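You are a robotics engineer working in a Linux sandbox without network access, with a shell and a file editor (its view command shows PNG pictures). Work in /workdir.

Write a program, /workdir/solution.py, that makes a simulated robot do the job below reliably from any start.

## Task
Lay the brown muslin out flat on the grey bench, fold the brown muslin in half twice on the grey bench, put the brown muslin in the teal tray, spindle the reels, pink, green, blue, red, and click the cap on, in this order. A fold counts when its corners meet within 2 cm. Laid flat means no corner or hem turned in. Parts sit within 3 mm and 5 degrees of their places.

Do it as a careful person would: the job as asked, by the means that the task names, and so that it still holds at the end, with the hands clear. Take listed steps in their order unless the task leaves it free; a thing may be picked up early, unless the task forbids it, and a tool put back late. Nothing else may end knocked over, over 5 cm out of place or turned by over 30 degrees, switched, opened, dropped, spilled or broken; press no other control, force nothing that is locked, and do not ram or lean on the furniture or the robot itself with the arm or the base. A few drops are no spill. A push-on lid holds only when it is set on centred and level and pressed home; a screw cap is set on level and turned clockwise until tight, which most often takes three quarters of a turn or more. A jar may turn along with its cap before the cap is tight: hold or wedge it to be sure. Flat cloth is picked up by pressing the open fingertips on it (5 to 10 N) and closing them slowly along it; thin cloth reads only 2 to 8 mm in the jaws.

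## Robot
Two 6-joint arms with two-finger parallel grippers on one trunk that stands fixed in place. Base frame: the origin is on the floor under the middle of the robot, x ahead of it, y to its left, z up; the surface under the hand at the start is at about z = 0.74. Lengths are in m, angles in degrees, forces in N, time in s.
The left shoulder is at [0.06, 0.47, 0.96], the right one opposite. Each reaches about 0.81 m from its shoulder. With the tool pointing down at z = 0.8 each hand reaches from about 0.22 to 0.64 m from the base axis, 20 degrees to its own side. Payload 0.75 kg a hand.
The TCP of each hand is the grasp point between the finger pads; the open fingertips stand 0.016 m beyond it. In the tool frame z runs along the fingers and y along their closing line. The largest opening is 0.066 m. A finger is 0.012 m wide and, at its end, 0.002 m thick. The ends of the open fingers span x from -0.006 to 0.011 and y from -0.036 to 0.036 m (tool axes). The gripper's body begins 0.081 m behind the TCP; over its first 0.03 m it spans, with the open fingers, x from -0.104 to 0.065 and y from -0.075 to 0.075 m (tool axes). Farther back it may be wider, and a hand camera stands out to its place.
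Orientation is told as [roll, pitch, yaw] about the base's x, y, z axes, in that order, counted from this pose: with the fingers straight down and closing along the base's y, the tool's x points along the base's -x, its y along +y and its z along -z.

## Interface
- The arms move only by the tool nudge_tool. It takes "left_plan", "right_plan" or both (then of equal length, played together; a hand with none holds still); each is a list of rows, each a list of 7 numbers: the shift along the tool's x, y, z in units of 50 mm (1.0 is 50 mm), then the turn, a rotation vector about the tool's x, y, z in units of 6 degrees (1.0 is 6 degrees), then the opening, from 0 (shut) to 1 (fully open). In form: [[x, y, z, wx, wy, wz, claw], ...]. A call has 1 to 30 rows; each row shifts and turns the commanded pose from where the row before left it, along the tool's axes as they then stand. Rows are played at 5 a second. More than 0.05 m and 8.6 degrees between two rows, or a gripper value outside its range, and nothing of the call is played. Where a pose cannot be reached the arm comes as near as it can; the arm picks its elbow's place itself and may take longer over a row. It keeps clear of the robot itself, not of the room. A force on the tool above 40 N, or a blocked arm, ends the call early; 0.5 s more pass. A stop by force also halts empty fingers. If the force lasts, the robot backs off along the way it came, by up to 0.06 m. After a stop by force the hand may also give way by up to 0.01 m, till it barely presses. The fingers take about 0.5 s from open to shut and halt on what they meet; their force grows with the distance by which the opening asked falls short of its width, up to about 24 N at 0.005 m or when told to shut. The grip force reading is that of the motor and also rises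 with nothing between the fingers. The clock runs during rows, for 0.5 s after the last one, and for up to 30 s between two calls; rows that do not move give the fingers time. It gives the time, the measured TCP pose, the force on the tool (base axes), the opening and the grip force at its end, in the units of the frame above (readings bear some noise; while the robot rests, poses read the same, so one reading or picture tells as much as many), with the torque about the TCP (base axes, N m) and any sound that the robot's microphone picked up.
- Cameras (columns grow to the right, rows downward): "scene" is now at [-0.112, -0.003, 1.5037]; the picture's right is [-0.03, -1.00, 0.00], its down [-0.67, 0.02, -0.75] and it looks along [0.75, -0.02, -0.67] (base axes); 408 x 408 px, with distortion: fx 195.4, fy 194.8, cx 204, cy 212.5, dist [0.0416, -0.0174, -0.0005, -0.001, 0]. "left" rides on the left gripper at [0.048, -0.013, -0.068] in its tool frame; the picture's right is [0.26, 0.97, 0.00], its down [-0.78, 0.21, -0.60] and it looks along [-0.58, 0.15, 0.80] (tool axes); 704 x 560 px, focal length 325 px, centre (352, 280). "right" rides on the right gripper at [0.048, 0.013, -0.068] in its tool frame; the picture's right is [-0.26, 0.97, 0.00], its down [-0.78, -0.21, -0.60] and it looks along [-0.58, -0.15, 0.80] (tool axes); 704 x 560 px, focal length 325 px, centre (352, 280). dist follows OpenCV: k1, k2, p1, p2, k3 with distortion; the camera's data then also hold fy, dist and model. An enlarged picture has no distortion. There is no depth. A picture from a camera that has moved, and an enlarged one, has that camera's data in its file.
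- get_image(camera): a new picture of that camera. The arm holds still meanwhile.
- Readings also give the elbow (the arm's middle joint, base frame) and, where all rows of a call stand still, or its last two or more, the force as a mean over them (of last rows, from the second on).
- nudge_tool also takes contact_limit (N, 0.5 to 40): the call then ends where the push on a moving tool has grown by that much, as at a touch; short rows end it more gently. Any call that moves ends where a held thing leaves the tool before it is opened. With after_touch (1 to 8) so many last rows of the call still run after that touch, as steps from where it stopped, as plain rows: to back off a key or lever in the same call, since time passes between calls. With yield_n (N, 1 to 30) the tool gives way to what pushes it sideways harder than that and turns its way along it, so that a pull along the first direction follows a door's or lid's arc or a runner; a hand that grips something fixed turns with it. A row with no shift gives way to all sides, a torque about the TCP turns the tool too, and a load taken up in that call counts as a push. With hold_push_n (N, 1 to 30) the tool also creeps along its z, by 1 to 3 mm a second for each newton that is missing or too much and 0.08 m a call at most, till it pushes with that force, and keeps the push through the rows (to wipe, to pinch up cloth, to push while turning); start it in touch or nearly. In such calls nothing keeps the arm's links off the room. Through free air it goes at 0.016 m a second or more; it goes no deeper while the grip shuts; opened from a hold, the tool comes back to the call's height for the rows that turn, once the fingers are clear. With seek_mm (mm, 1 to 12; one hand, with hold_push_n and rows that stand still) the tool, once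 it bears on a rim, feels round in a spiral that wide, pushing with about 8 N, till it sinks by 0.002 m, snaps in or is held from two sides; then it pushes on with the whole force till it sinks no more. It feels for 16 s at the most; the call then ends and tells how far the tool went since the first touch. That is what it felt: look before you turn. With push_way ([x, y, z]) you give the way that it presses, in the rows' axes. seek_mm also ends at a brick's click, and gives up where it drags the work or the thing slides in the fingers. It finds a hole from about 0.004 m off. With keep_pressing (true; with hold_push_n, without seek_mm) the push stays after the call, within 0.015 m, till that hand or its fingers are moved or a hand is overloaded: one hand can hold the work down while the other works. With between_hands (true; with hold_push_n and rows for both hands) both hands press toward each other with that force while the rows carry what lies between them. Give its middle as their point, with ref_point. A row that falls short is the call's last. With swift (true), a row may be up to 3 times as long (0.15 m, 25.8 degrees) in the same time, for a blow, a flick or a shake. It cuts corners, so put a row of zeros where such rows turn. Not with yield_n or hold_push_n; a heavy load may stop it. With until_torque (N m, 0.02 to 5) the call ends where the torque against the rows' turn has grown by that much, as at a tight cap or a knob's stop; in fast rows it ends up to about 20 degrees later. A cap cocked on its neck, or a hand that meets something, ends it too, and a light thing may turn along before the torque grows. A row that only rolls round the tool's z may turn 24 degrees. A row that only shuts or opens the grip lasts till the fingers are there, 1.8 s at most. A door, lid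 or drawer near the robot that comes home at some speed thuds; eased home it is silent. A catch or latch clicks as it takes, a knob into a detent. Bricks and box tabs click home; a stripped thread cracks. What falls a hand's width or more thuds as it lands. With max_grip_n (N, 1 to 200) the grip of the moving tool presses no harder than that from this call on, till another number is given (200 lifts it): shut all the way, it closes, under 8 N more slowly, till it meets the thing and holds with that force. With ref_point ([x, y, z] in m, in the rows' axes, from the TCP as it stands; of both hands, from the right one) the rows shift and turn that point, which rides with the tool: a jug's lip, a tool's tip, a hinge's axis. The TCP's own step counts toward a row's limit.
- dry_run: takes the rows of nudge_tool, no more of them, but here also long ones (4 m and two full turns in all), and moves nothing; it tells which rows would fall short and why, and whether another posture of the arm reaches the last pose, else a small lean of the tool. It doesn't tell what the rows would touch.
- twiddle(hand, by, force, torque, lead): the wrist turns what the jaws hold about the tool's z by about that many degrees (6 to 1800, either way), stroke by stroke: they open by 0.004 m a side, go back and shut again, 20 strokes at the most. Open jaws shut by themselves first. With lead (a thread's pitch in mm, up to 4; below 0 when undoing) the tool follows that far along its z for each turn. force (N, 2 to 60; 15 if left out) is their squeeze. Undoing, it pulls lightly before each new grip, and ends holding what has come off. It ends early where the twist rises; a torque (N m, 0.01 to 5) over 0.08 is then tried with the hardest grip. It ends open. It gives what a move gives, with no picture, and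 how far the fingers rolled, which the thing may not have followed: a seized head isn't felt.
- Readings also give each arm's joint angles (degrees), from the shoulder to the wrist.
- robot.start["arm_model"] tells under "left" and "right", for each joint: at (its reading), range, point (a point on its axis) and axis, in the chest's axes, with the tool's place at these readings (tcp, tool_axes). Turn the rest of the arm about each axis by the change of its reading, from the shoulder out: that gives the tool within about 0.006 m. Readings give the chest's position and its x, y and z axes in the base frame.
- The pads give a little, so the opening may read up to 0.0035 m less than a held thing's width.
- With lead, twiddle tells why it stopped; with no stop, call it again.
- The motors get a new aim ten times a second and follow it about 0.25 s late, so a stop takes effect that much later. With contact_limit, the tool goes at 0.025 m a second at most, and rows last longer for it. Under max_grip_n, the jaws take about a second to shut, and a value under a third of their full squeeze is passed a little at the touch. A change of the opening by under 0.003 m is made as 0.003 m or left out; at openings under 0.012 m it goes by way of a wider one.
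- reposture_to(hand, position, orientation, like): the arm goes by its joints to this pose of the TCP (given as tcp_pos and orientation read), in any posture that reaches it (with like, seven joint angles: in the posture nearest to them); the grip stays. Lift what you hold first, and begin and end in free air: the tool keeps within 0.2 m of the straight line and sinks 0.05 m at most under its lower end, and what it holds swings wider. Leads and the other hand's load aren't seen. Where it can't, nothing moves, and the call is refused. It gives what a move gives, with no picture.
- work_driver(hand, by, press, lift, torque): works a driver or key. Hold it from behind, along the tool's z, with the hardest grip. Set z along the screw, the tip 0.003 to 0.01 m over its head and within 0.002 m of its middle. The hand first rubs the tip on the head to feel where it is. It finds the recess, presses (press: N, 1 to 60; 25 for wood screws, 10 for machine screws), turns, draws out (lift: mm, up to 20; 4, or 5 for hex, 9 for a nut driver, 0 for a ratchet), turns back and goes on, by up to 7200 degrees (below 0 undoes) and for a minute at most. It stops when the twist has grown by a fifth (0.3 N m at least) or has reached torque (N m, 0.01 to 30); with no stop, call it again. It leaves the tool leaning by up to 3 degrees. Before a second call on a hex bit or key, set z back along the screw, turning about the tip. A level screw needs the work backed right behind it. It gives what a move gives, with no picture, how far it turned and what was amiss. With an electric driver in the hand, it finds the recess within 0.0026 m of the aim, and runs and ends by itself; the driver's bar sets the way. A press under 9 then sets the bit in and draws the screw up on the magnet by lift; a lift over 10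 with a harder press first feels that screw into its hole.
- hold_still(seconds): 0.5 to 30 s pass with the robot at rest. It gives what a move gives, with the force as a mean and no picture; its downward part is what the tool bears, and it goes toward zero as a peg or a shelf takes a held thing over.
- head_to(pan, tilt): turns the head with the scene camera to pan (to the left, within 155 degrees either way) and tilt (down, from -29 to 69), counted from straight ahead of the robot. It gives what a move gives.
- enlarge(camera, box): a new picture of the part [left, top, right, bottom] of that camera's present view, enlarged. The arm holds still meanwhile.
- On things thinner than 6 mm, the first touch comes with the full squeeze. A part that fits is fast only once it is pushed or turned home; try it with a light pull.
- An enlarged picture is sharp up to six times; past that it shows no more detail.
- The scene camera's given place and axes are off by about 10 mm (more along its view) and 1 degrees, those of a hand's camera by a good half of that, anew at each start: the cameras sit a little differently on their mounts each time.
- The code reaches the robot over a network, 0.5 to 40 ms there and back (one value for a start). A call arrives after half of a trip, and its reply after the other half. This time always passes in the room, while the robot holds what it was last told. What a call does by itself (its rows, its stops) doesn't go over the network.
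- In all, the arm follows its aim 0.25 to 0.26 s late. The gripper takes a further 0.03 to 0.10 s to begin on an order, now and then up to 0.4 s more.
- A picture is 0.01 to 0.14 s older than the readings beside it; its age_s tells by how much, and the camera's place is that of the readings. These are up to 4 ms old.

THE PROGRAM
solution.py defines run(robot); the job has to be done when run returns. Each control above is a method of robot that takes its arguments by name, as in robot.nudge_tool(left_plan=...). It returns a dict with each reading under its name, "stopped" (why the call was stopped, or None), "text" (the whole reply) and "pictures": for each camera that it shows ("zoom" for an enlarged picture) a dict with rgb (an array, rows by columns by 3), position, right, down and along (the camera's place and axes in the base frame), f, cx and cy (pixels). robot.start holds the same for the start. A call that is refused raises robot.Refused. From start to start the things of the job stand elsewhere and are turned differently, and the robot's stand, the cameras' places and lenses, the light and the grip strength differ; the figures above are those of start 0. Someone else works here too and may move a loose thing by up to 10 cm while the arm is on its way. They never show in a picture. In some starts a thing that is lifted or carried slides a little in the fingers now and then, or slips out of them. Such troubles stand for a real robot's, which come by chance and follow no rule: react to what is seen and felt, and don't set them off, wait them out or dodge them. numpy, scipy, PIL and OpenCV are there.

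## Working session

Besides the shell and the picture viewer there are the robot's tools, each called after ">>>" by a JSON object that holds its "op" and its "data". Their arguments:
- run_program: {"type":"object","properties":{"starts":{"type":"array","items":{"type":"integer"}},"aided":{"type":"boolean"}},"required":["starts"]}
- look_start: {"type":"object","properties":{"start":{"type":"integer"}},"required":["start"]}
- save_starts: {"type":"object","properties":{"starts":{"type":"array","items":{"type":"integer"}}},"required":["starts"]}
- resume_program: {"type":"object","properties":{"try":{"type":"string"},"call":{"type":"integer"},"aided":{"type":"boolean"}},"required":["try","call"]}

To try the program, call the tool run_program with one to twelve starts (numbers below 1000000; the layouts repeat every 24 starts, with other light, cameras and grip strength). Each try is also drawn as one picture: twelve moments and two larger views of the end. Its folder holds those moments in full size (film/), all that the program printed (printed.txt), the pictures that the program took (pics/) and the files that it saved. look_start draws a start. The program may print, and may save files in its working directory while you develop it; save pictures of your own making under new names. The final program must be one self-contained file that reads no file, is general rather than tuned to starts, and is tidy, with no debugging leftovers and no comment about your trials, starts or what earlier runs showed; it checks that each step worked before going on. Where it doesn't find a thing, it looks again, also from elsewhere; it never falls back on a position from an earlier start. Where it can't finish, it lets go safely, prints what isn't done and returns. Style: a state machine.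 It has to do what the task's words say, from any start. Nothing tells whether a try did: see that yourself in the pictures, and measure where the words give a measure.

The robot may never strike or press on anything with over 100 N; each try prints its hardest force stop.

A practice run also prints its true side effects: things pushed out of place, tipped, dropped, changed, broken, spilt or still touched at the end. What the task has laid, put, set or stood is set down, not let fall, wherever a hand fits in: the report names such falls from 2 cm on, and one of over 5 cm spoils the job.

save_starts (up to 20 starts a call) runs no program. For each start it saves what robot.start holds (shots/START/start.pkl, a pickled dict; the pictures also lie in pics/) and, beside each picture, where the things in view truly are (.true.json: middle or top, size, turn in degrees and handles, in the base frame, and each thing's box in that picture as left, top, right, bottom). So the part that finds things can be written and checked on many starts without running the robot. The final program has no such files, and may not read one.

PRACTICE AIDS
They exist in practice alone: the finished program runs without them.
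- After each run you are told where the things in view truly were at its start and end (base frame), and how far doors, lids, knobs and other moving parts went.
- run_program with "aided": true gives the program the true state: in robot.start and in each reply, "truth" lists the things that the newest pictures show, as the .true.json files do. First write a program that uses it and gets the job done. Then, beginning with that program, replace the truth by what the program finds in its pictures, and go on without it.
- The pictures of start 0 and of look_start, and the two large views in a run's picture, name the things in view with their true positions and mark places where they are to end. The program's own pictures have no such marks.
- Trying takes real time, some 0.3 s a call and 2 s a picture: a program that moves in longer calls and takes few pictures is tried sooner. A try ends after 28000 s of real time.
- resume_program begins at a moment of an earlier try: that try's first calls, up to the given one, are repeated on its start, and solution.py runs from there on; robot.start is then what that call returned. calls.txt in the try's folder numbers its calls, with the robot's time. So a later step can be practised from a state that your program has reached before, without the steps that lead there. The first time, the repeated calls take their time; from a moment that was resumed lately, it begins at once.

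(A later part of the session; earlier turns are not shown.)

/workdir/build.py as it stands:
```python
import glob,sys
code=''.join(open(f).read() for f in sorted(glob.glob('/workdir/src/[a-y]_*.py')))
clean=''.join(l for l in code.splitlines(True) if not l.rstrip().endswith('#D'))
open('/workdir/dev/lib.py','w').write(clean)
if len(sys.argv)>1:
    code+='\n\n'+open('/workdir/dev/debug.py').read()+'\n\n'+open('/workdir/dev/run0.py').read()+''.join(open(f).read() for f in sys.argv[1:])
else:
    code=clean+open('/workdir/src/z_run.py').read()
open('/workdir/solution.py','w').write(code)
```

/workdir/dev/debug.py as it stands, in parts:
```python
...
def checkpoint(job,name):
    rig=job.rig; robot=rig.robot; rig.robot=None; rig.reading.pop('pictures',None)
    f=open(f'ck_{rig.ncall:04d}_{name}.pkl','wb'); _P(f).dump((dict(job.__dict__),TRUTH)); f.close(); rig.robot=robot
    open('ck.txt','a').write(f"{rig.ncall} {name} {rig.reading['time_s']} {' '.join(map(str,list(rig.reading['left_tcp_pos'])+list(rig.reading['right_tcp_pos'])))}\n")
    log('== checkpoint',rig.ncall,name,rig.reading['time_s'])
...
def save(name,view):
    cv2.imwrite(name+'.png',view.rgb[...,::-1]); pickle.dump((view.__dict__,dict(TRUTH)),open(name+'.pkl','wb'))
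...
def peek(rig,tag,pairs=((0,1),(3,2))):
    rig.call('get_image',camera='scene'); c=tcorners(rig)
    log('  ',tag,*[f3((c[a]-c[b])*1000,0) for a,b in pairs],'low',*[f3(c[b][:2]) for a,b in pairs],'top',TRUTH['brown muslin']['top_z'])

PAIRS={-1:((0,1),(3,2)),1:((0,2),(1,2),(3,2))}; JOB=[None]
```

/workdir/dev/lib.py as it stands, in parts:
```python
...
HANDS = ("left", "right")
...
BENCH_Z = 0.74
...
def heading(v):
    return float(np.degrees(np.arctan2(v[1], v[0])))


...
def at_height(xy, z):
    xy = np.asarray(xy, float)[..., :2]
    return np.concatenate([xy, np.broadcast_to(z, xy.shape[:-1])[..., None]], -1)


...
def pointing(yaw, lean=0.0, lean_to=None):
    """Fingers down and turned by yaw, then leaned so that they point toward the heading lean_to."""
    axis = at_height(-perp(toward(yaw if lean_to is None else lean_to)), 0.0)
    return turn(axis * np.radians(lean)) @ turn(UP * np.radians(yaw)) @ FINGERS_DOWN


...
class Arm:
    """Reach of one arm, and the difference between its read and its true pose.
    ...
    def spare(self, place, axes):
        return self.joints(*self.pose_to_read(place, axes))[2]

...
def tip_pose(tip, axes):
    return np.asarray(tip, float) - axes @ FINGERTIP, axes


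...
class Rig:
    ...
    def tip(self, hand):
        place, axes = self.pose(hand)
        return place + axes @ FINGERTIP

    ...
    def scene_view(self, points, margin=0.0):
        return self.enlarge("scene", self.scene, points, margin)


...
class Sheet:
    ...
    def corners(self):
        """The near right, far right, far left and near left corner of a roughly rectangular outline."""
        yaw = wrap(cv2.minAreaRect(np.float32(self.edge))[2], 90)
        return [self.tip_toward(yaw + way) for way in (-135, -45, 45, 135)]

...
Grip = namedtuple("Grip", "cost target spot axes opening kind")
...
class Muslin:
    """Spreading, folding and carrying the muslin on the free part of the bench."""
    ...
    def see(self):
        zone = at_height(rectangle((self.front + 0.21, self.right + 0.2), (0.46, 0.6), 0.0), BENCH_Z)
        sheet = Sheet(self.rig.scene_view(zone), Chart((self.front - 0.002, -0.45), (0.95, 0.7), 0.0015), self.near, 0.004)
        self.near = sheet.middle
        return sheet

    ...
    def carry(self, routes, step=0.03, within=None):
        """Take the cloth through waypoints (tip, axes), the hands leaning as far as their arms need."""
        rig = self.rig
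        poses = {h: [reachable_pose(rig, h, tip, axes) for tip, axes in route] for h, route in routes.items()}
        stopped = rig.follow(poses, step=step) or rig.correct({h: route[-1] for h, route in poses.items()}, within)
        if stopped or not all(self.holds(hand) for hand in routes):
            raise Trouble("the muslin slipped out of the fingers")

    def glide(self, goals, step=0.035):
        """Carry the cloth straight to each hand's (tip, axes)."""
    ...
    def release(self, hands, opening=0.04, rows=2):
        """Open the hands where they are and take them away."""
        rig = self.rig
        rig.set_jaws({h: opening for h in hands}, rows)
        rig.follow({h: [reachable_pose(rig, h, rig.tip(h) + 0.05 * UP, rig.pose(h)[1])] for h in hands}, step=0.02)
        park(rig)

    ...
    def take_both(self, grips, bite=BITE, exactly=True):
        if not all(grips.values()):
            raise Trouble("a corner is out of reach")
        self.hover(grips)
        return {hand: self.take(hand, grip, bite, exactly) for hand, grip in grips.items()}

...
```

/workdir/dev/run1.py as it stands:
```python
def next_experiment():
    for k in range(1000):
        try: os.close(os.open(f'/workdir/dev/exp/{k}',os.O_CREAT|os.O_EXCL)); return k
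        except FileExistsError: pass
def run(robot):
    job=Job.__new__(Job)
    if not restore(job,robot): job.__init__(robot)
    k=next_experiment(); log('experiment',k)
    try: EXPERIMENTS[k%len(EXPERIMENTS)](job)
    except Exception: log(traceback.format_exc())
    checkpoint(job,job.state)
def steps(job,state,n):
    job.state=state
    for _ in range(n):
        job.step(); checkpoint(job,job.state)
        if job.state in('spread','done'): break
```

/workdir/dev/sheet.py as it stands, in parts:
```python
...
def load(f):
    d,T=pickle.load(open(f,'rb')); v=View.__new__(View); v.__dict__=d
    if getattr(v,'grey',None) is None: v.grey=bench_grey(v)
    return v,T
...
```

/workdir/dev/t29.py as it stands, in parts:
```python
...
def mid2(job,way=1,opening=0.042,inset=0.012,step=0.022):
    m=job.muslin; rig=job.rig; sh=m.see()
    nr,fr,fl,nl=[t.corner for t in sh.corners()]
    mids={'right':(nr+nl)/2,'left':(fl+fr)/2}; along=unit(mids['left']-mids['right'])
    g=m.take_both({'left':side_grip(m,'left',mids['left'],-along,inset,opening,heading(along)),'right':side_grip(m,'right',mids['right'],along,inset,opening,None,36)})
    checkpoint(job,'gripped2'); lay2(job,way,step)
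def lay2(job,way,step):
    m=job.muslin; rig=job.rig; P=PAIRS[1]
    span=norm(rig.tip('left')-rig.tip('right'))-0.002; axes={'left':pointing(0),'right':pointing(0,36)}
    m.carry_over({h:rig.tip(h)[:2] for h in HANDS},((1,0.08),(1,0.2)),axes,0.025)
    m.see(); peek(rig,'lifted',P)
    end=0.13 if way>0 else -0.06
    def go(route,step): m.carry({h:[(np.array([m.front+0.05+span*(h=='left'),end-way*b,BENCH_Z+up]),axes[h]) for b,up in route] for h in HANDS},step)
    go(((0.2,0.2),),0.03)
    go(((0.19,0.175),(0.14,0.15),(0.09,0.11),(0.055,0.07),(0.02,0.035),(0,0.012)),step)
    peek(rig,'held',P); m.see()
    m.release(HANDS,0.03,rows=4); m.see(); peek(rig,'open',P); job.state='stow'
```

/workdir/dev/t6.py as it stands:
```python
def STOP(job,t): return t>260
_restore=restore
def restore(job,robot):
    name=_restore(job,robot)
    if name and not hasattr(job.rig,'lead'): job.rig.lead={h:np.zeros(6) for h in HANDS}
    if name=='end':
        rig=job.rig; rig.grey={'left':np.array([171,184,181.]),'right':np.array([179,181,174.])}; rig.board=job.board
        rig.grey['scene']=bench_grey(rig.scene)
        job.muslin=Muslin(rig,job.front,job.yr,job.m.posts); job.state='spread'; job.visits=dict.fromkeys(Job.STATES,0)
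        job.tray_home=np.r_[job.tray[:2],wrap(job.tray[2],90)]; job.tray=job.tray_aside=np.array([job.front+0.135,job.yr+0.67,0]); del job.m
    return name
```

>>> {"op": "resume_program", "data": {"try": "014_start14", "call": 136, "aided": true}}

```text
start 14: the program ran to its end; ended at 267 s after 36 calls; force stops 0; side effects: ck tray was pushed out of place; picture: runs/088_start14/film.png
truly, at the start (base frame, m): brown muslin middle [0.536, 0.073, 0.763], its own corners [[0.502, 0.062, 0.741], [0.557, -0.037, 0.756], [0.5, 0.121, 0.789], [0.489, 0.205, 0.746]], 18% lying open; grey bench top [0.68, 0.035, 0.74], turned -90.0 degrees; tray top [0.434, 0.324, 0.745], turned -90.0 degrees; pink lace reel middle [0.422, -0.282, 0.76], turned -176.0 degrees; green lace reel middle [0.311, -0.159, 0.756], turned -144.0 degrees; blue lace reel middle [0.392, -0.385, 0.756], turned -86.0 degrees; red lace reel middle [0.314, -0.298, 0.758], turned -81.0 degrees; wooden end cap middle [0.47, -0.183, 0.757], turned -60.0 degrees; small project board middle [0.47, -0.27, 0.744], turned -90.0 degrees; reel spindle middle [0.56, -0.245, 0.805], turned -90.0 degrees; teal tray middle [0.434, 0.324, 0.755], turned -90.0 degrees
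truly, at the end (base frame, m): brown muslin middle [0.411, 0.094, 0.742], its own corners [[0.328, -0.082, 0.742], [0.327, -0.081, 0.741], [0.34, 0.276, 0.743], [0.33, 0.27, 0.749]], 50% lying open; grey bench top [0.68, 0.035, 0.74], turned -90.0 degrees; tray top [0.418, 0.573, 0.745], turned -89.0 degrees; pink lace reel middle [0.422, -0.282, 0.76], turned -176.0 degrees; green lace reel middle [0.311, -0.159, 0.756], turned -144.0 degrees; blue lace reel middle [0.392, -0.385, 0.756], turned -86.0 degrees; red lace reel middle [0.314, -0.298, 0.758], turned -81.0 degrees; wooden end cap middle [0.47, -0.183, 0.757], turned -60.0 degrees; teal tray middle [0.418, 0.573, 0.755], turned -89.0 degrees; small project board middle [0.47, -0.27, 0.744], turned -90.0 degrees; reel spindle middle [0.56, -0.245, 0.805], turned -90.0 degrees; yellow t-shirt middle [0.643, 0.549, 0.772], its own corners (two of the hem, then the upper outer ends) [[0.564, 0.545, 0.741], [0.636, 0.553, 0.741], [0.692, 0.451, 0.741], [0.588, 0.626, 0.741]], the middle of its top edge [0.727, 0.527, 0.745], 20% lying open
```

```bash
cd /workdir && ./shown 2 's[0-9]*' | grep -v "^     true"; ./m 4 380 $(for d in $(ls -d runs/*/ | tail -2); do ls $d/s[0-9]*.png | tail -4; done)
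```

```text
15:00:47
runs/087_start14/
mids [0.472, -0.089] [0.464, 0.259] true [0.476, -0.092, 0.741] [0.464, 0.26, 0.746]
  side shift [0.0, -0.003]
  pressed side [0.464, 0.245] yaw -89 [143 t231.5] left tip[0.4638, 0.2447, 0.7439] lean0 F[3.0, -2.8, 8.7] w0.0419
  shut [145 t235.7] left tip[0.4634, 0.2443, 0.7641] lean0 F[-0.9, -0.1, -1.7] w0.0019
  side shift [0.0, -0.003]
  pressed side [0.472, -0.081] yaw 91 [152 t241.0] right tip[0.4726, -0.081, 0.7429] lean0 F[2.9, 0.8, 11.7] w0.0416
  shut [154 t246.1] right tip[0.4718, -0.0788, 0.7622] lean0 F[3.0, 1.8, -2.0] w0.0018
   lifted [-39.0, 2.0, 3.0] [-13.0, -1.0, 2.0] low [0.494, -0.089] [0.473, 0.263] top 0.958
   hung [-35.0, 2.0, 4.0] [-14.0, -1.0, 3.0] low [0.265, -0.085] [0.251, 0.268] top 0.858
   held [-1.0, 4.0, 0.0] [-1.0, -0.0, 7.0] low [0.331, -0.09] [0.33, 0.268] top 0.759
   open [-0.0, 3.0, 0.0] [-1.0, -0.0, 7.0] low [0.331, -0.089] [0.33, 0.268] top 0.753
Traceback (most recent call last):
  File "<string>", line 9, in run
  File "solution.py", line 1695, in <lambda>
    EXPERIMENTS=[lambda j:both(j,1),lambda j:both(j,-1)]
                          ~~~~^^^^^
  File "solution.py", line 1694, in both
    def both(job,way): mid1(job); checkpoint(job,'strip'); mid2(job,way)
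                                                           ~~~~^^^^^^^^^
  File "<string>", line 36, in mid2
  File "solution.py", line 1423, in take_both
    self.hover(grips)
    ~~~~~~~~~~^^^^^^^
  File "solution.py", line 1215, in hover
    travel(self.rig, {h: hover_pose(g) for h, g in grips.items()}, 0.86,
                         ~~~~~~~~~~^^^
  File "solution.py", line 1115, in hover_pose
    return bench_pose(grip.spot - 0.04 * grip.axes[:2, 2], grip.axes, 0.05)
                                         ~~~~~~~~~^^^^^^^
TypeError: 'NoneType' object is not subscriptable

runs/088_start14/
mids [0.472, -0.089] [0.464, 0.259] true [0.476, -0.092, 0.741] [0.464, 0.26, 0.746]
  side shift [0.0, -0.004]
  pressed side [0.464, 0.244] yaw -89 [144 t232.2] left tip[0.4644, 0.244, 0.7438] lean0 F[2.7, -1.3, 9.4] w0.0419
  shut [146 t238.5] left tip[0.4641, 0.2431, 0.7643] lean0 F[0.0, 0.1, -2.8] w0.0021
  side shift [0.0, -0.001]
  pressed side [0.472, -0.079] yaw 91 [154 t244.5] right tip[0.4722, -0.0791, 0.7429] lean0 F[1.0, 0.6, 9.8] w0.0417
  shut [156 t249.5] right tip[0.4739, -0.0787, 0.7611] lean0 F[2.7, 2.3, -2.5] w0.0019
   lifted [-20.0, -10.0, 1.0] [-11.0, -9.0, -14.0] low [0.493, -0.076] [0.47, 0.275] top 0.956
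   hung [-19.0, -8.0, 1.0] [-11.0, -8.0, -10.0] low [0.26, -0.073] [0.232, 0.279] top 0.856
   held [1.0, -1.0, 0.0] [-11.0, -6.0, 7.0] low [0.329, -0.08] [0.343, 0.278] top 0.763
   open [1.0, -1.0, 1.0] [-10.0, -6.0, 6.0] low [0.329, -0.08] [0.341, 0.277] top 0.756
Traceback (most recent call last):
  File "<string>", line 9, in run
  File "solution.py", line 1695, in <lambda>
    EXPERIMENTS=[lambda j:both(j,1),lambda j:both(j,-1)]
                                             ~~~~^^^^^^
  File "solution.py", line 1694, in both
    def both(job,way): mid1(job); checkpoint(job,'strip'); mid2(job,way)
                                                           ~~~~^^^^^^^^^
  File "<string>", line 36, in mid2
  File "solution.py", line 1423, in take_both
    self.hover(grips)
    ~~~~~~~~~~^^^^^^^
  File "solution.py", line 1215, in hover
    travel(self.rig, {h: hover_pose(g) for h, g in grips.items()}, 0.86,
                         ~~~~~~~~~~^^^
  File "solution.py", line 1115, in hover_pose
    return bench_pose(grip.spot - 0.04 * grip.axes[:2, 2], grip.axes, 0.05)
                                         ~~~~~~~~~^^^^^^^
TypeError: 'NoneType' object is not subscriptable
```

View /workdir/view/a.png

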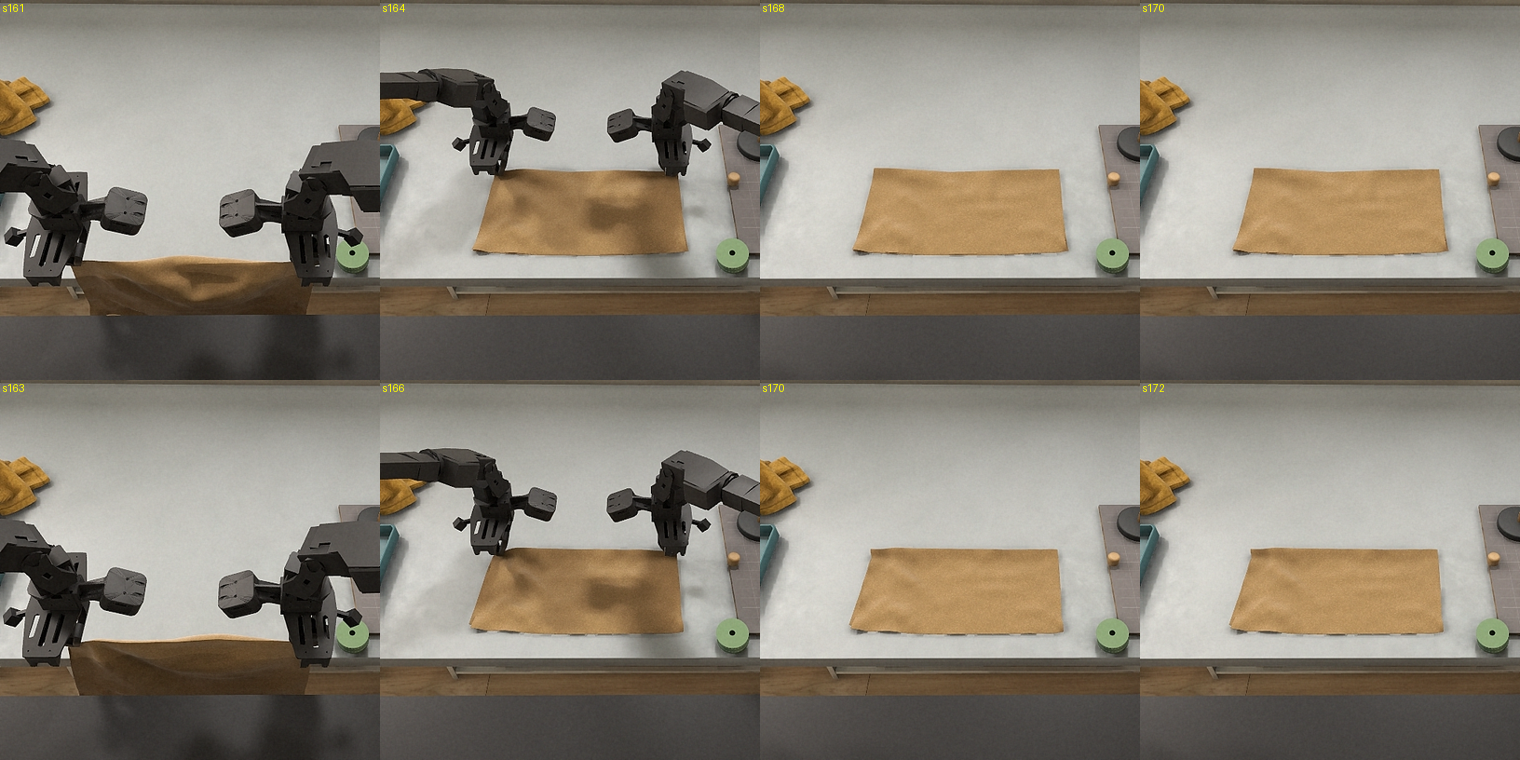

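```bash
cd /workdir && cat /tmp/r1.py | head -12; cat > /tmp/r2.py <<'E'
exec(open('/workdir/dev/lib.py').read())
import pickle
s=pickle.load(open('/workdir/shots/14/start.pkl','rb'))
A={h:Arm(h,s) for h in HANDS}
for h,xs in (('right',(0.27,0.31,0.34)),('left',(0.44,0.49))):
  for x in xs:
    for y in (-0.1,-0.05,0.0,0.05,0.09,0.12,0.15):
        print(h,x,y,[round(min(A[h].spare(*tip_pose((x,y,z),pointing(0,l))) for z in (0.73,0.76))) for l in (0,6,12,18,24,30,36,45)],[round(A[h].spare(*tip_pose((x,y,0.93),pointing(0,l)))) for l in (0,12,24,36)])
E
OMP_NUM_THREADS=1 python /tmp/r2.py
```

```text
import sys,pickle; sys.path.insert(0,'/workdir/dev')
from lib import *
s=pickle.load(open('/workdir/shots/14/start.pkl','rb'))
A={h:Arm(h,s) for h in HANDS}
def leans(h,tip,yaw):
    pivot = at_height(-perp(toward(A[h].heading_to(tip))), 0.0)
    ok=[l for l in range(-45,91,3) if A[h].reaches(np.array(tip),turn(pivot*np.radians(l))@pointing(yaw))]
    r=[];
    for l in ok:
        if r and r[-1][1]==l-3: r[-1][1]=l
        else: r.append([l,l])
    return r
right 0.27 -0.1 [9, 9, 9, 9, 9, 9, 9, 9] [9, 9, 9, 9]
right 0.27 -0.05 [9, 9, 9, 9, 9, 9, 9, 9] [9, 9, 9, 9]
right 0.27 0.0 [9, 9, 9, 9, 9, 9, 9, 9] [9, 9, 9, 9]
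right 0.27 0.05 [9, 9, 9, 9, 9, 9, 9, 9] [3, 9, 9, 9]
right 0.27 0.09 [-4, 0, 2, 4, 4, 4, 4, 2] [-9, -9, 0, 6]
right 0.27 0.12 [-12, -12, -12, -13, -10, -7, -7, -9] [-9, -9, -9, -9]
right 0.27 0.15 [-12, -12, -12, -13, -14, -15, -16, -18] [-9, -9, -9, -9]
right 0.31 -0.1 [9, 9, 9, 9, 9, 9, 9, 9] [9, 9, 9, 9]
right 0.31 -0.05 [9, 9, 9, 9, 9, 9, 9, 9] [9, 9, 9, 9]
right 0.31 0.0 [9, 9, 9, 9, 9, 9, 9, 9] [9, 9, 9, 9]
right 0.31 0.05 [5, 7, 9, 9, 9, 9, 9, 9] [-9, 5, 9, 9]
right 0.31 0.09 [-12, -12, -3, -1, 1, 2, 2, 0] [-9, -9, -9, 3]
right 0.31 0.12 [-12, -12, -12, -13, -14, -15, -15, -13] [-9, -9, -9, -9]
right 0.31 0.15 [-12, -12, -12, -13, -14, -14, -16, -18] [-9, -9, -9, -9]
right 0.34 -0.1 [9, 9, 9, 9, 9, 9, 9, 9] [9, 9, 9, 9]
right 0.34 -0.05 [9, 9, 9, 9, 9, 9, 9, 9] [9, 9, 9, 9]
right 0.34 0.0 [9, 9, 9, 9, 9, 9, 9, 9] [8, 9, 9, 9]
right 0.34 0.05 [0, 4, 6, 8, 9, 9, 9, 8] [-9, -1, 8, 9]
right 0.34 0.09 [-12, -12, -12, -6, -3, -1, -1, -2] [-9, -9, -9, -1]
right 0.34 0.12 [-12, -12, -12, -13, -14, -15, -16, -18] [-9, -9, -9, -9]
right 0.34 0.15 [-12, -12, -12, -13, -14, -14, -16, -17] [-9, -9, -9, -9]
left 0.44 -0.1 [-12, -12, -12, -13, -14, -14, -16, -18] [-9, -9, -9, -9]
left 0.44 -0.05 [-12, -12, -12, -13, -5, -2, 0, 0] [-9, -9, -9, 0]
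left 0.44 0.0 [-12, -1, 4, 7, 9, 9, 9, 9] [-9, -9, 8, 9]
left 0.44 0.05 [8, 9, 9, 9, 9, 9, 9, 9] [0, 9, 9, 9]
left 0.44 0.09 [9, 9, 9, 9, 9, 9, 9, 9] [9, 9, 9, 9]
left 0.44 0.12 [9, 9, 9, 9, 9, 9, 9, 9] [9, 9, 9, 9]
left 0.44 0.15 [9, 9, 9, 9, 9, 9, 9, 9] [9, 9, 9, 9]
left 0.49 -0.1 [-12, -12, -12, -13, -13, -14, -15, -17] [-9, -9, -9, -9]
left 0.49 -0.05 [-12, -12, -12, -13, -14, -15, -16, -8] [-9, -9, -9, -9]
left 0.49 0.0 [-12, -12, -12, -3, 1, 4, 5, 5] [-9, -9, -9, 8]
left 0.49 0.05 [-7, 2, 6, 9, 9, 9, 9, 9] [-9, -1, 9, 9]
left 0.49 0.09 [5, 9, 9, 9, 9, 9, 9, 9] [-6, 9, 9, 9]
left 0.49 0.12 [9, 9, 9, 9, 9, 9, 9, 9] [5, 9, 9, 9]
left 0.49 0.15 [9, 9, 9, 9, 9, 9, 9, 9] [9, 9, 9, 9]
```

```bash
cd /workdir && cat runs/087_start14/ck.txt && cat > dev/t31.py <<'E'
exec(open('/workdir/dev/t29.py').read())
def pic(job):
    rig=job.rig; save(f's{rig.ncall:03d}', rig.scene_view(rig.tip('left') - [0, 0, 0.08], 0.2))
def one2(job,share=0.5,opening=0.042):
    m=job.muslin; rig=job.rig; sh=m.see(); P=PAIRS[1]
    nr,fr,fl,nl=[t.corner for t in sh.corners()]
    spot=(1-share)*(nr+nl)/2+share*(fl+fr)/2; yaw=heading(fl+fr-nr-nl)
    g=Grip(0,spot,spot,pointing(yaw),opening,'fixed'); Muslin.aim=lambda s,h,g,b,e:g
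    m.take_both({'left':g}); checkpoint(job,'gripped2')
    m.carry({'left':[(at_height(spot,BENCH_Z+z),g.axes) for z in (0.1,0.22)]},0.025); pic(job); peek(rig,'lifted',P)
    axes=pointing(-90)
    m.glide({'left':(np.array([m.front+0.05,0.2,BENCH_Z+0.22]),axes)},0.025); pic(job)
    def go(route,step): m.carry({'left':[(np.array([m.front+x,0.2,BENCH_Z+up]),axes) for x,up in route]},step)
    go(((-0.05,0.22),(-0.05,0.1)),0.03); peek(rig,'hung',P)
    go(((0.03,0.09),(0.12,0.05),(0.19,0.025),(0.21,0.012)),0.022)
    peek(rig,'held',P); pic(job)
    m.release(['left'],0.03,rows=4); m.see(); peek(rig,'open',P); job.state='stow'
def two2(job):
    Arm.reaches=lambda self,tip,axes: self.spare(*tip_pose(tip,axes))>-2.5
    mid2(job,1)
EXPERIMENTS=[one2,two2]
E
rm -f dev/exp/*; python build.py dev/t31.py
```

```text
155 gripped 246.1 0.4661 0.2405 0.782 0.4715 -0.0775 0.7766
169 strip 264.4 0.31 0.4982 1.0376 0.3535 -0.4226 1.0207
170 fold_twice 264.4 0.31 0.4982 1.0376 0.3535 -0.4226 1.0207
```

>>> {"op": "resume_program", "data": {"try": "087_start14", "call": 169, "aided": true}}

```text
start 14: the program ran to its end; ended at 298 s after 27 calls; force stops 0; side effects: ck tray was pushed out of place; picture: runs/089_start14/film.png
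truly, at the start (base frame, m): brown muslin middle [0.536, 0.073, 0.763], its own corners [[0.502, 0.062, 0.741], [0.557, -0.037, 0.756], [0.5, 0.121, 0.789], [0.489, 0.205, 0.746]], 18% lying open; grey bench top [0.68, 0.035, 0.74], turned -90.0 degrees; tray top [0.434, 0.324, 0.745], turned -90.0 degrees; pink lace reel middle [0.422, -0.282, 0.76], turned -176.0 degrees; green lace reel middle [0.311, -0.159, 0.756], turned -144.0 degrees; blue lace reel middle [0.392, -0.385, 0.756], turned -86.0 degrees; red lace reel middle [0.314, -0.298, 0.758], turned -81.0 degrees; wooden end cap middle [0.47, -0.183, 0.757], turned -60.0 degrees; small project board middle [0.47, -0.27, 0.744], turned -90.0 degrees; reel spindle middle [0.56, -0.245, 0.805], turned -90.0 degrees; teal tray middle [0.434, 0.324, 0.755], turned -90.0 degrees
truly, at the end (base frame, m): brown muslin middle [0.364, 0.199, 0.746], its own corners [[0.325, 0.286, 0.741], [0.235, 0.139, 0.705], [0.267, 0.148, 0.668], [0.325, 0.279, 0.741]], 26% lying open; grey bench top [0.68, 0.035, 0.74], turned -90.0 degrees; tray top [0.418, 0.573, 0.745], turned -89.0 degrees; pink lace reel middle [0.422, -0.282, 0.76], turned -176.0 degrees; green lace reel middle [0.311, -0.159, 0.756], turned -144.0 degrees; blue lace reel middle [0.392, -0.385, 0.756], turned -86.0 degrees; red lace reel middle [0.314, -0.298, 0.758], turned -81.0 degrees; wooden end cap middle [0.47, -0.183, 0.757], turned -60.0 degrees; teal tray middle [0.418, 0.573, 0.755], turned -89.0 degrees; small project board middle [0.47, -0.27, 0.744], turned -90.0 degrees; reel spindle middle [0.56, -0.245, 0.805], turned -90.0 degrees; yellow t-shirt middle [0.643, 0.549, 0.772], its own corners (two of the hem, then the upper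 outer ends) [[0.564, 0.545, 0.741], [0.636, 0.553, 0.741], [0.692, 0.451, 0.741], [0.588, 0.626, 0.741]], the middle of its top edge [0.727, 0.527, 0.745], 20% lying open
```

>>> {"op": "resume_program", "data": {"try": "087_start14", "call": 169, "aided": true}}

```text
start 14: the program ran to its end; ended at 291 s after 22 calls; force stops 0; side effects: ck tray was pushed out of place; ck muslin is still touched; picture: runs/090_start14/film.png
truly, at the start (base frame, m): brown muslin middle [0.536, 0.073, 0.763], its own corners [[0.502, 0.062, 0.741], [0.557, -0.037, 0.756], [0.5, 0.121, 0.789], [0.489, 0.205, 0.746]], 18% lying open; grey bench top [0.68, 0.035, 0.74], turned -90.0 degrees; tray top [0.434, 0.324, 0.745], turned -90.0 degrees; pink lace reel middle [0.422, -0.282, 0.76], turned -176.0 degrees; green lace reel middle [0.311, -0.159, 0.756], turned -144.0 degrees; blue lace reel middle [0.392, -0.385, 0.756], turned -86.0 degrees; red lace reel middle [0.314, -0.298, 0.758], turned -81.0 degrees; wooden end cap middle [0.47, -0.183, 0.757], turned -60.0 degrees; small project board middle [0.47, -0.27, 0.744], turned -90.0 degrees; reel spindle middle [0.56, -0.245, 0.805], turned -90.0 degrees; teal tray middle [0.434, 0.324, 0.755], turned -90.0 degrees
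truly, at the end (base frame, m): brown muslin middle [0.406, 0.092, 0.87], its own corners [[0.315, 0.097, 0.801], [0.326, 0.095, 0.781], [0.326, 0.096, 0.781], [0.322, 0.099, 0.785]], 5% lying open; grey bench top [0.68, 0.035, 0.74], turned -90.0 degrees; tray top [0.418, 0.573, 0.745], turned -89.0 degrees; pink lace reel middle [0.422, -0.282, 0.76], turned -176.0 degrees; green lace reel middle [0.311, -0.159, 0.756], turned -144.0 degrees; wooden end cap middle [0.47, -0.183, 0.757], turned -60.0 degrees; reel spindle middle [0.56, -0.245, 0.805], turned -90.0 degrees; small project board middle [0.47, -0.27, 0.744], turned -90.0 degrees
```

```bash
cd /workdir && ./shown 2 's[0-9]*' | grep -v "^     true"; ./m 4 380 $(for d in $(ls -d runs/*/ | tail -2); do ls $d/s[0-9]*.png | tail -4; done)
```

```text
15:07:44
runs/089_start14/
  pressed fixed [0.418, 0.091] yaw 0 [178 t273.9] left tip[0.4171, 0.0906, 0.7434] lean0 F[-0.5, -0.5, 8.9] w0.042
  shut [180 t278.8] left tip[0.4183, 0.0912, 0.7614] lean0 F[-0.1, -0.6, -2.0] w0.0016
   lifted [-60.0, -84.0, 47.0] [13.0, -171.0, -2.0] [-48.0, -63.0, 43.0] low [0.41, 0.176] [0.41, 0.176] [0.41, 0.176] top 0.978
   hung [2.0, 126.0, 115.0] [-36.0, 3.0, 7.0] [18.0, 115.0, 115.0] low [0.248, 0.143] [0.248, 0.143] [0.248, 0.143] top 0.856
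   held [73.0, 140.0, 69.0] [-22.0, -8.0, 40.0] [73.0, 133.0, 69.0] low [0.254, 0.147] [0.254, 0.147] [0.254, 0.147] top 0.774
   open [58.0, 138.0, 73.0] [-32.0, -9.0, 37.0] [58.0, 131.0, 73.0] low [0.268, 0.149] [0.268, 0.149] [0.268, 0.149] top 0.775
runs/090_start14/
  side shift [-0.009, -0.0]
  pressed side [0.487, 0.091] yaw 0 [176 t272.8] left tip[0.4853, 0.0923, 0.7433] lean0 F[0.2, -0.2, 13.4] w0.0423
  shut [178 t278.1] left tip[0.4821, 0.0966, 0.763] lean2 F[0.4, 0.5, -2.4] w0.0024
  side shift [-0.005, -0.0]
  pressed side [0.335, 0.091] yaw 0 [186 t283.8] right tip[0.337, 0.09, 0.7474] lean35 F[2.5, 4.3, 11.5] w0.0415
  shut [188 t288.3] right tip[0.336, 0.0884, 0.7705] lean36 F[2.6, 7.6, -3.5] w0.0085
Traceback (most recent call last):
  File "<string>", line 9, in run
  File "solution.py", line 1712, in two2
    mid2(job,1)
    ~~~~^^^^^^^
  File "<string>", line 37, in mid2
  File "<string>", line 42, in lay2
  File "solution.py", line 1132, in see
    sheet = Sheet(self.rig.scene_view(zone), Chart((self.front - 0.002, -0.45), (0.95, 0.7), 0.0015), self.near, 0.004)
  File "solution.py", line 694, in __init__
    raise Trouble("the muslin is not in sight")
<run_path>.Trouble: the muslin is not in sight
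```

View /workdir/view/a.png

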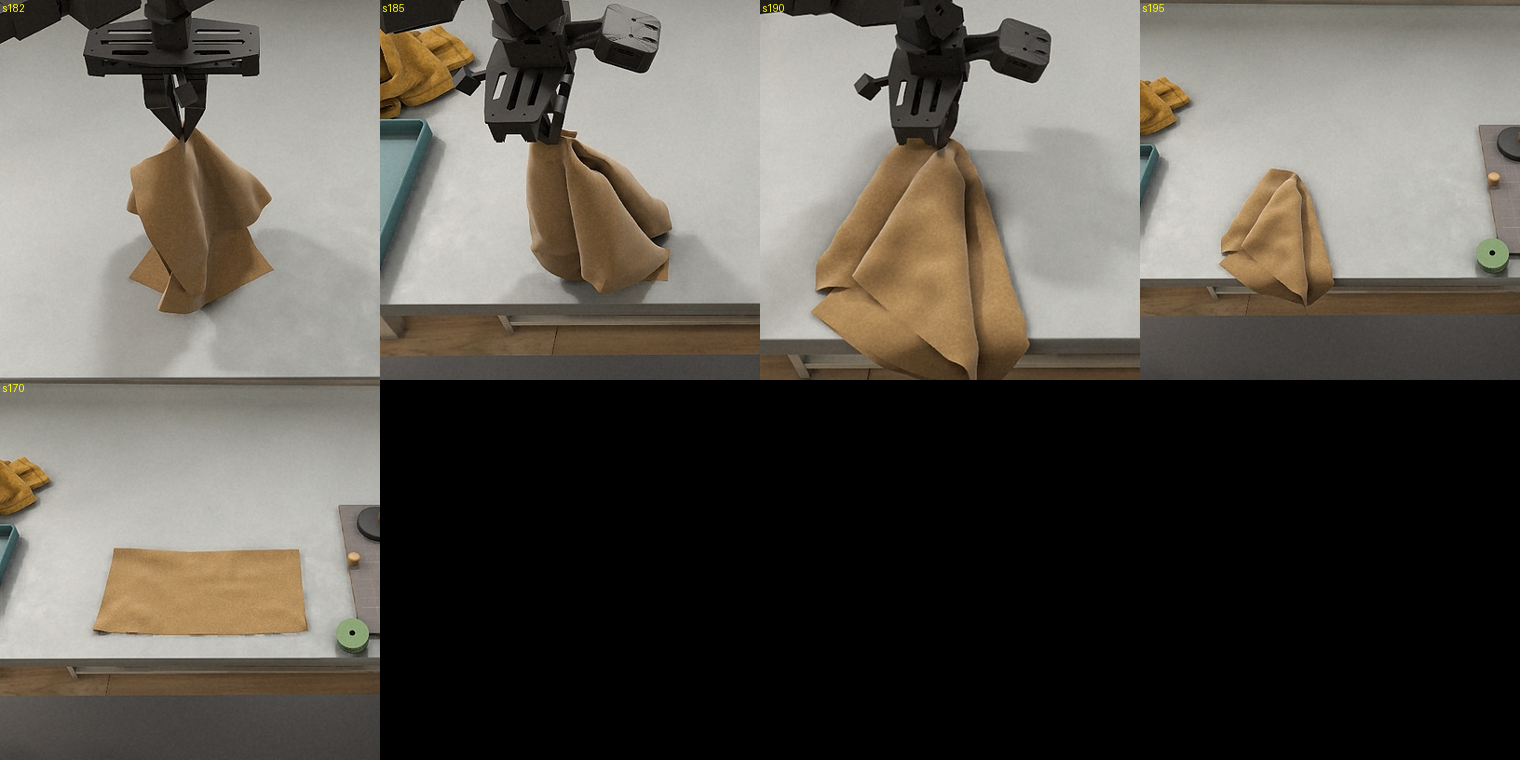

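```bash
cd /workdir && cat runs/090_start14/ck.txt; ls runs/090_start14 runs/090_start14/film; ./m 3 500 runs/090_start14/g*.png runs/090_start14/h*.png $(ls runs/090_start14/film/* | tail -1)
python - <<'E'
s=open('/workdir/dev/t29.py').read()
s=s.replace("m.see(); peek(rig,'lifted',P)","pic(job); peek(rig,'lifted',P)").replace("peek(rig,'held',P); m.see()","peek(rig,'held',P); pic(job)")
s+='''
def pic(job):
    rig=job.rig; save(f's{rig.ncall:03d}', rig.scene_view(rig.tip('left') - [0.05, 0, 0.08], 0.2))
'''
open('/workdir/dev/t29.py','w').write(s)
open('/workdir/dev/t32.py','w').write('''exec(open('/workdir/dev/t29.py').read())
EXPERIMENTS=[lambda j:lay2(j,1,0.022),lambda j:lay2(j,-1,0.022)]
''')
E
rm -f dev/exp/*; python build.py dev/t32.py
```

```text
189 gripped2 288.3 0.4869 0.0949 0.7834 0.332 0.0833 0.78
191 fold_twice 290.7 0.4865 0.0971 0.9647 0.3282 0.0835 0.9636
runs/090_start14:
calls.txt
ck.txt
ck_0189_gripped2.pkl
ck_0191_fold_twice.pkl
film
film.png
g178.pkl
g178.png
g188.pkl
g188.png
h172.pkl
h172.png
h180.pkl
h180.png
log.txt
pics
printed.txt
s170.pkl
s170.png
solution.py

runs/090_start14/film:
00_264s.png
01_264s.png
02_265s.png
03_265s.png
04_265s.png
05_265s.png
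06_279s.png
07_279s.png
08_279s.png
09_279s.png
10_291s.png
11_291s.png
```

View /workdir/view/a.png

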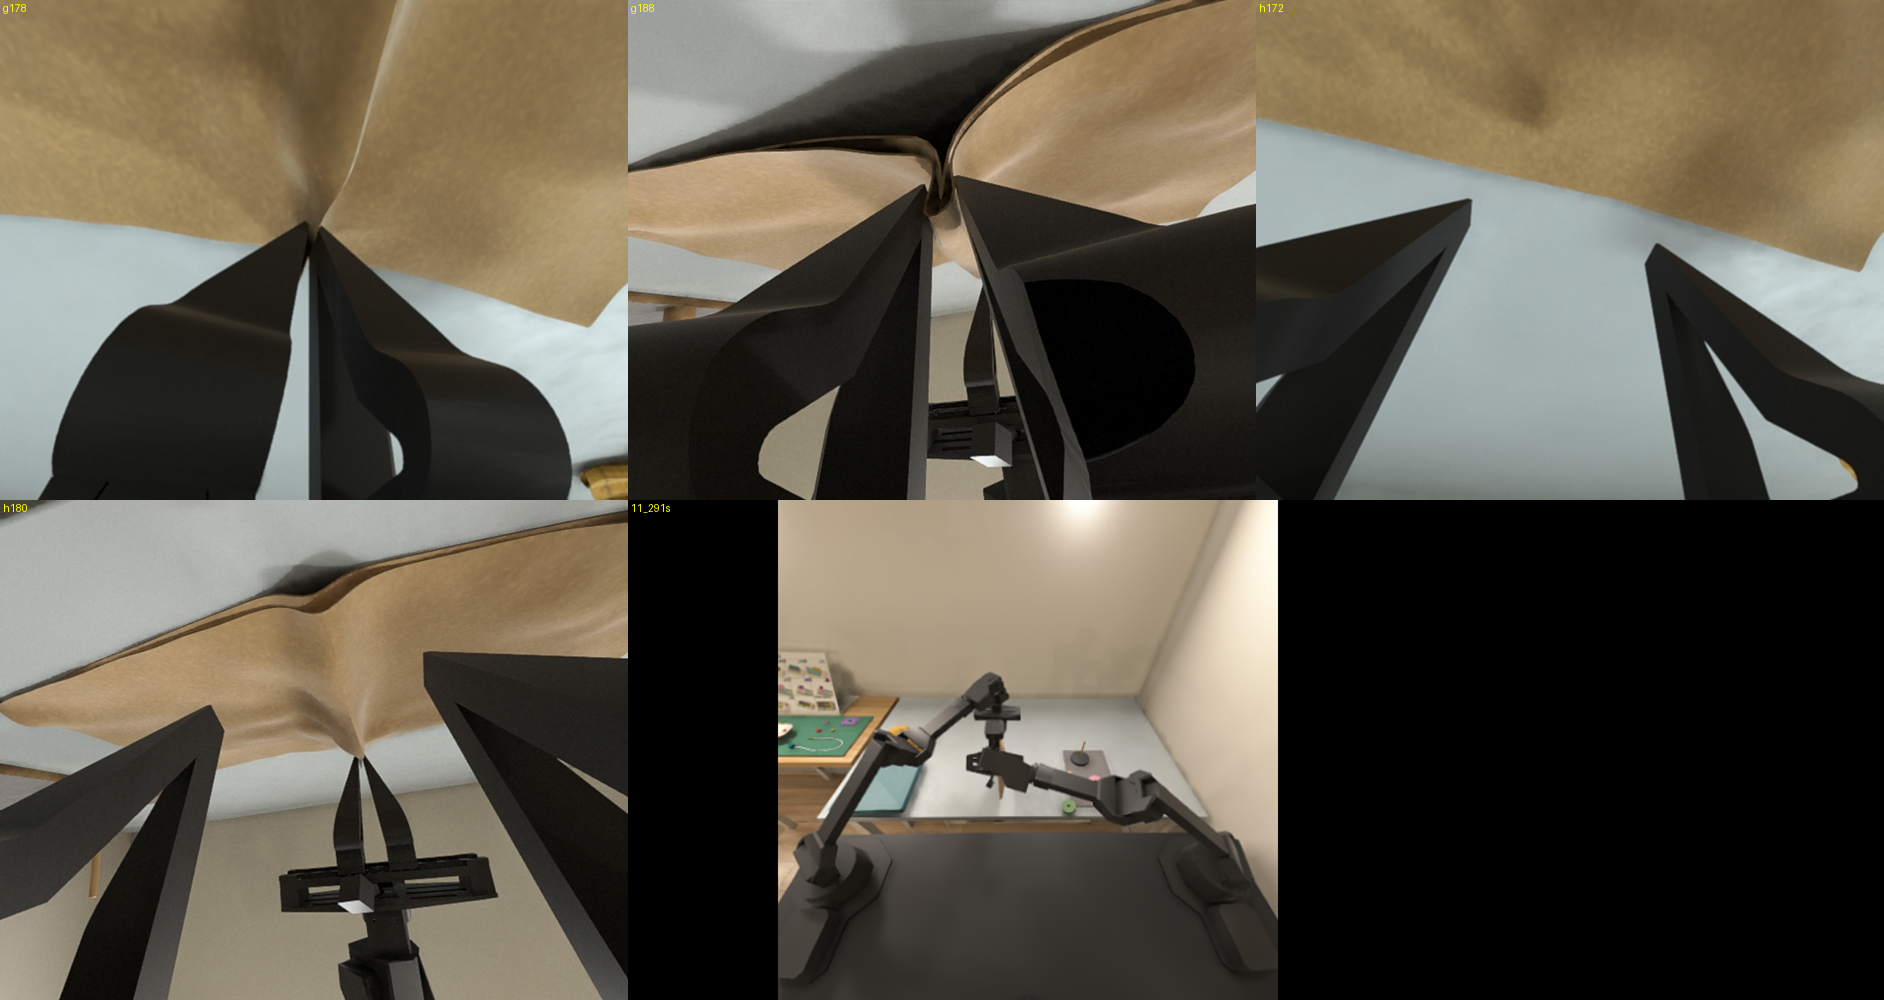

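>>> {"op": "resume_program", "data": {"try": "090_start14", "call": 189, "aided": true}}

```text
start 14: the program ran to its end; ended at 304 s after 12 calls; force stops 0; side effects: ck tray was pushed out of place; picture: runs/091_start14/film.png
truly, at the start (base frame, m): brown muslin middle [0.536, 0.073, 0.763], its own corners [[0.502, 0.062, 0.741], [0.557, -0.037, 0.756], [0.5, 0.121, 0.789], [0.489, 0.205, 0.746]], 18% lying open; grey bench top [0.68, 0.035, 0.74], turned -90.0 degrees; tray top [0.434, 0.324, 0.745], turned -90.0 degrees; pink lace reel middle [0.422, -0.282, 0.76], turned -176.0 degrees; green lace reel middle [0.311, -0.159, 0.756], turned -144.0 degrees; blue lace reel middle [0.392, -0.385, 0.756], turned -86.0 degrees; red lace reel middle [0.314, -0.298, 0.758], turned -81.0 degrees; wooden end cap middle [0.47, -0.183, 0.757], turned -60.0 degrees; small project board middle [0.47, -0.27, 0.744], turned -90.0 degrees; reel spindle middle [0.56, -0.245, 0.805], turned -90.0 degrees; teal tray middle [0.434, 0.324, 0.755], turned -90.0 degrees
truly, at the end (base frame, m): brown muslin middle [0.403, 0.058, 0.743], its own corners [[0.309, -0.015, 0.741], [0.321, -0.032, 0.741], [0.323, -0.03, 0.741], [0.315, -0.015, 0.741]], 27% lying open; grey bench top [0.68, 0.035, 0.74], turned -90.0 degrees; tray top [0.418, 0.573, 0.745], turned -89.0 degrees; pink lace reel middle [0.422, -0.282, 0.76], turned -176.0 degrees; green lace reel middle [0.311, -0.159, 0.756], turned -144.0 degrees; blue lace reel middle [0.392, -0.385, 0.756], turned -86.0 degrees; red lace reel middle [0.314, -0.298, 0.758], turned -81.0 degrees; wooden end cap middle [0.47, -0.183, 0.757], turned -60.0 degrees; teal tray middle [0.418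, 0.573, 0.755], turned -89.0 degrees; small project board middle [0.47, -0.27, 0.744], turned -90.0 degrees; reel spindle middle [0.56, -0.245, 0.805], turned -90.0 degrees; yellow t-shirt middle [0.643, 0.549, 0.772], its own corners (two of the hem, then the upper outer ends) [[0.564, 0.545, 0.741], [0.636, 0.553, 0.741], [0.692, 0.451, 0.741], [0.588, 0.626, 0.741]], the middle of its top edge [0.727, 0.527, 0.745], 20% lying open
```

>>> {"op": "resume_program", "data": {"try": "090_start14", "call": 189, "aided": true}}

```text
start 14: the program ran to its end; ended at 303 s after 12 calls; force stops 0; side effects: ck tray was pushed out of place; picture: runs/092_start14/film.png
truly, at the start (base frame, m): brown muslin middle [0.536, 0.073, 0.763], its own corners [[0.502, 0.062, 0.741], [0.557, -0.037, 0.756], [0.5, 0.121, 0.789], [0.489, 0.205, 0.746]], 18% lying open; grey bench top [0.68, 0.035, 0.74], turned -90.0 degrees; tray top [0.434, 0.324, 0.745], turned -90.0 degrees; pink lace reel middle [0.422, -0.282, 0.76], turned -176.0 degrees; green lace reel middle [0.311, -0.159, 0.756], turned -144.0 degrees; blue lace reel middle [0.392, -0.385, 0.756], turned -86.0 degrees; red lace reel middle [0.314, -0.298, 0.758], turned -81.0 degrees; wooden end cap middle [0.47, -0.183, 0.757], turned -60.0 degrees; small project board middle [0.47, -0.27, 0.744], turned -90.0 degrees; reel spindle middle [0.56, -0.245, 0.805], turned -90.0 degrees; teal tray middle [0.434, 0.324, 0.755], turned -90.0 degrees
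truly, at the end (base frame, m): brown muslin middle [0.408, 0.014, 0.743], its own corners [[0.317, 0.076, 0.746], [0.333, 0.106, 0.741], [0.328, 0.107, 0.743], [0.324, 0.108, 0.745]], 26% lying open; grey bench top [0.68, 0.035, 0.74], turned -90.0 degrees; tray top [0.418, 0.573, 0.745], turned -89.0 degrees; pink lace reel middle [0.422, -0.282, 0.76], turned -176.0 degrees; green lace reel middle [0.311, -0.159, 0.756], turned -144.0 degrees; blue lace reel middle [0.392, -0.385, 0.756], turned -86.0 degrees; red lace reel middle [0.314, -0.298, 0.758], turned -81.0 degrees; wooden end cap middle [0.47, -0.183, 0.757], turned -60.0 degrees; teal tray middle [0.418, 0.573, 0.755], turned -89.0 degrees; small project board middle [0.47, -0.27, 0.744], turned -90.0 degrees; reel spindle middle [0.56, -0.245, 0.805], turned -90.0 degrees; yellow t-shirt middle [0.643, 0.549, 0.772], its own corners (two of the hem, then the upper outer ends) [[0.564, 0.545, 0.741], [0.636, 0.553, 0.741], [0.692, 0.451, 0.741], [0.588, 0.626, 0.741]], the middle of its top edge [0.727, 0.527, 0.745], 20% lying open
```

```bash
cd /workdir && C=3 H=420 ./shown 2 's[0-9]*' | grep -v "^     true"
```

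```text
15:11:42
runs/091_start14/
   lifted [-8.0, -0.0, 19.0] [1.0, -1.0, 0.0] [-2.0, 4.0, 3.0] low [0.329, 0.098] [0.329, 0.098] [0.329, 0.098] top 0.964
   held [-15.0, 16.0, 0.0] [-2.0, -1.0, 0.0] [-7.0, 15.0, 0.0] low [0.322, -0.027] [0.322, -0.027] [0.322, -0.027] top 0.767
   open [-14.0, 15.0, 0.0] [-2.0, -2.0, 0.0] [-8.0, 15.0, 0.0] low [0.324, -0.029] [0.324, -0.029] [0.324, -0.029] top 0.766
runs/092_start14/
   lifted [-8.0, -0.0, 19.0] [1.0, -1.0, 0.0] [-2.0, 4.0, 3.0] low [0.329, 0.098] [0.329, 0.098] [0.329, 0.098] top 0.964
   held [-13.0, -31.0, 2.0] [2.0, -2.0, -3.0] [-5.0, 1.0, 1.0] low [0.333, 0.109] [0.333, 0.109] [0.333, 0.109] top 0.767
   open [-11.0, -31.0, 3.0] [5.0, -1.0, -2.0] [-4.0, 1.0, 2.0] low [0.329, 0.108] [0.329, 0.108] [0.329, 0.108] top 0.76
```

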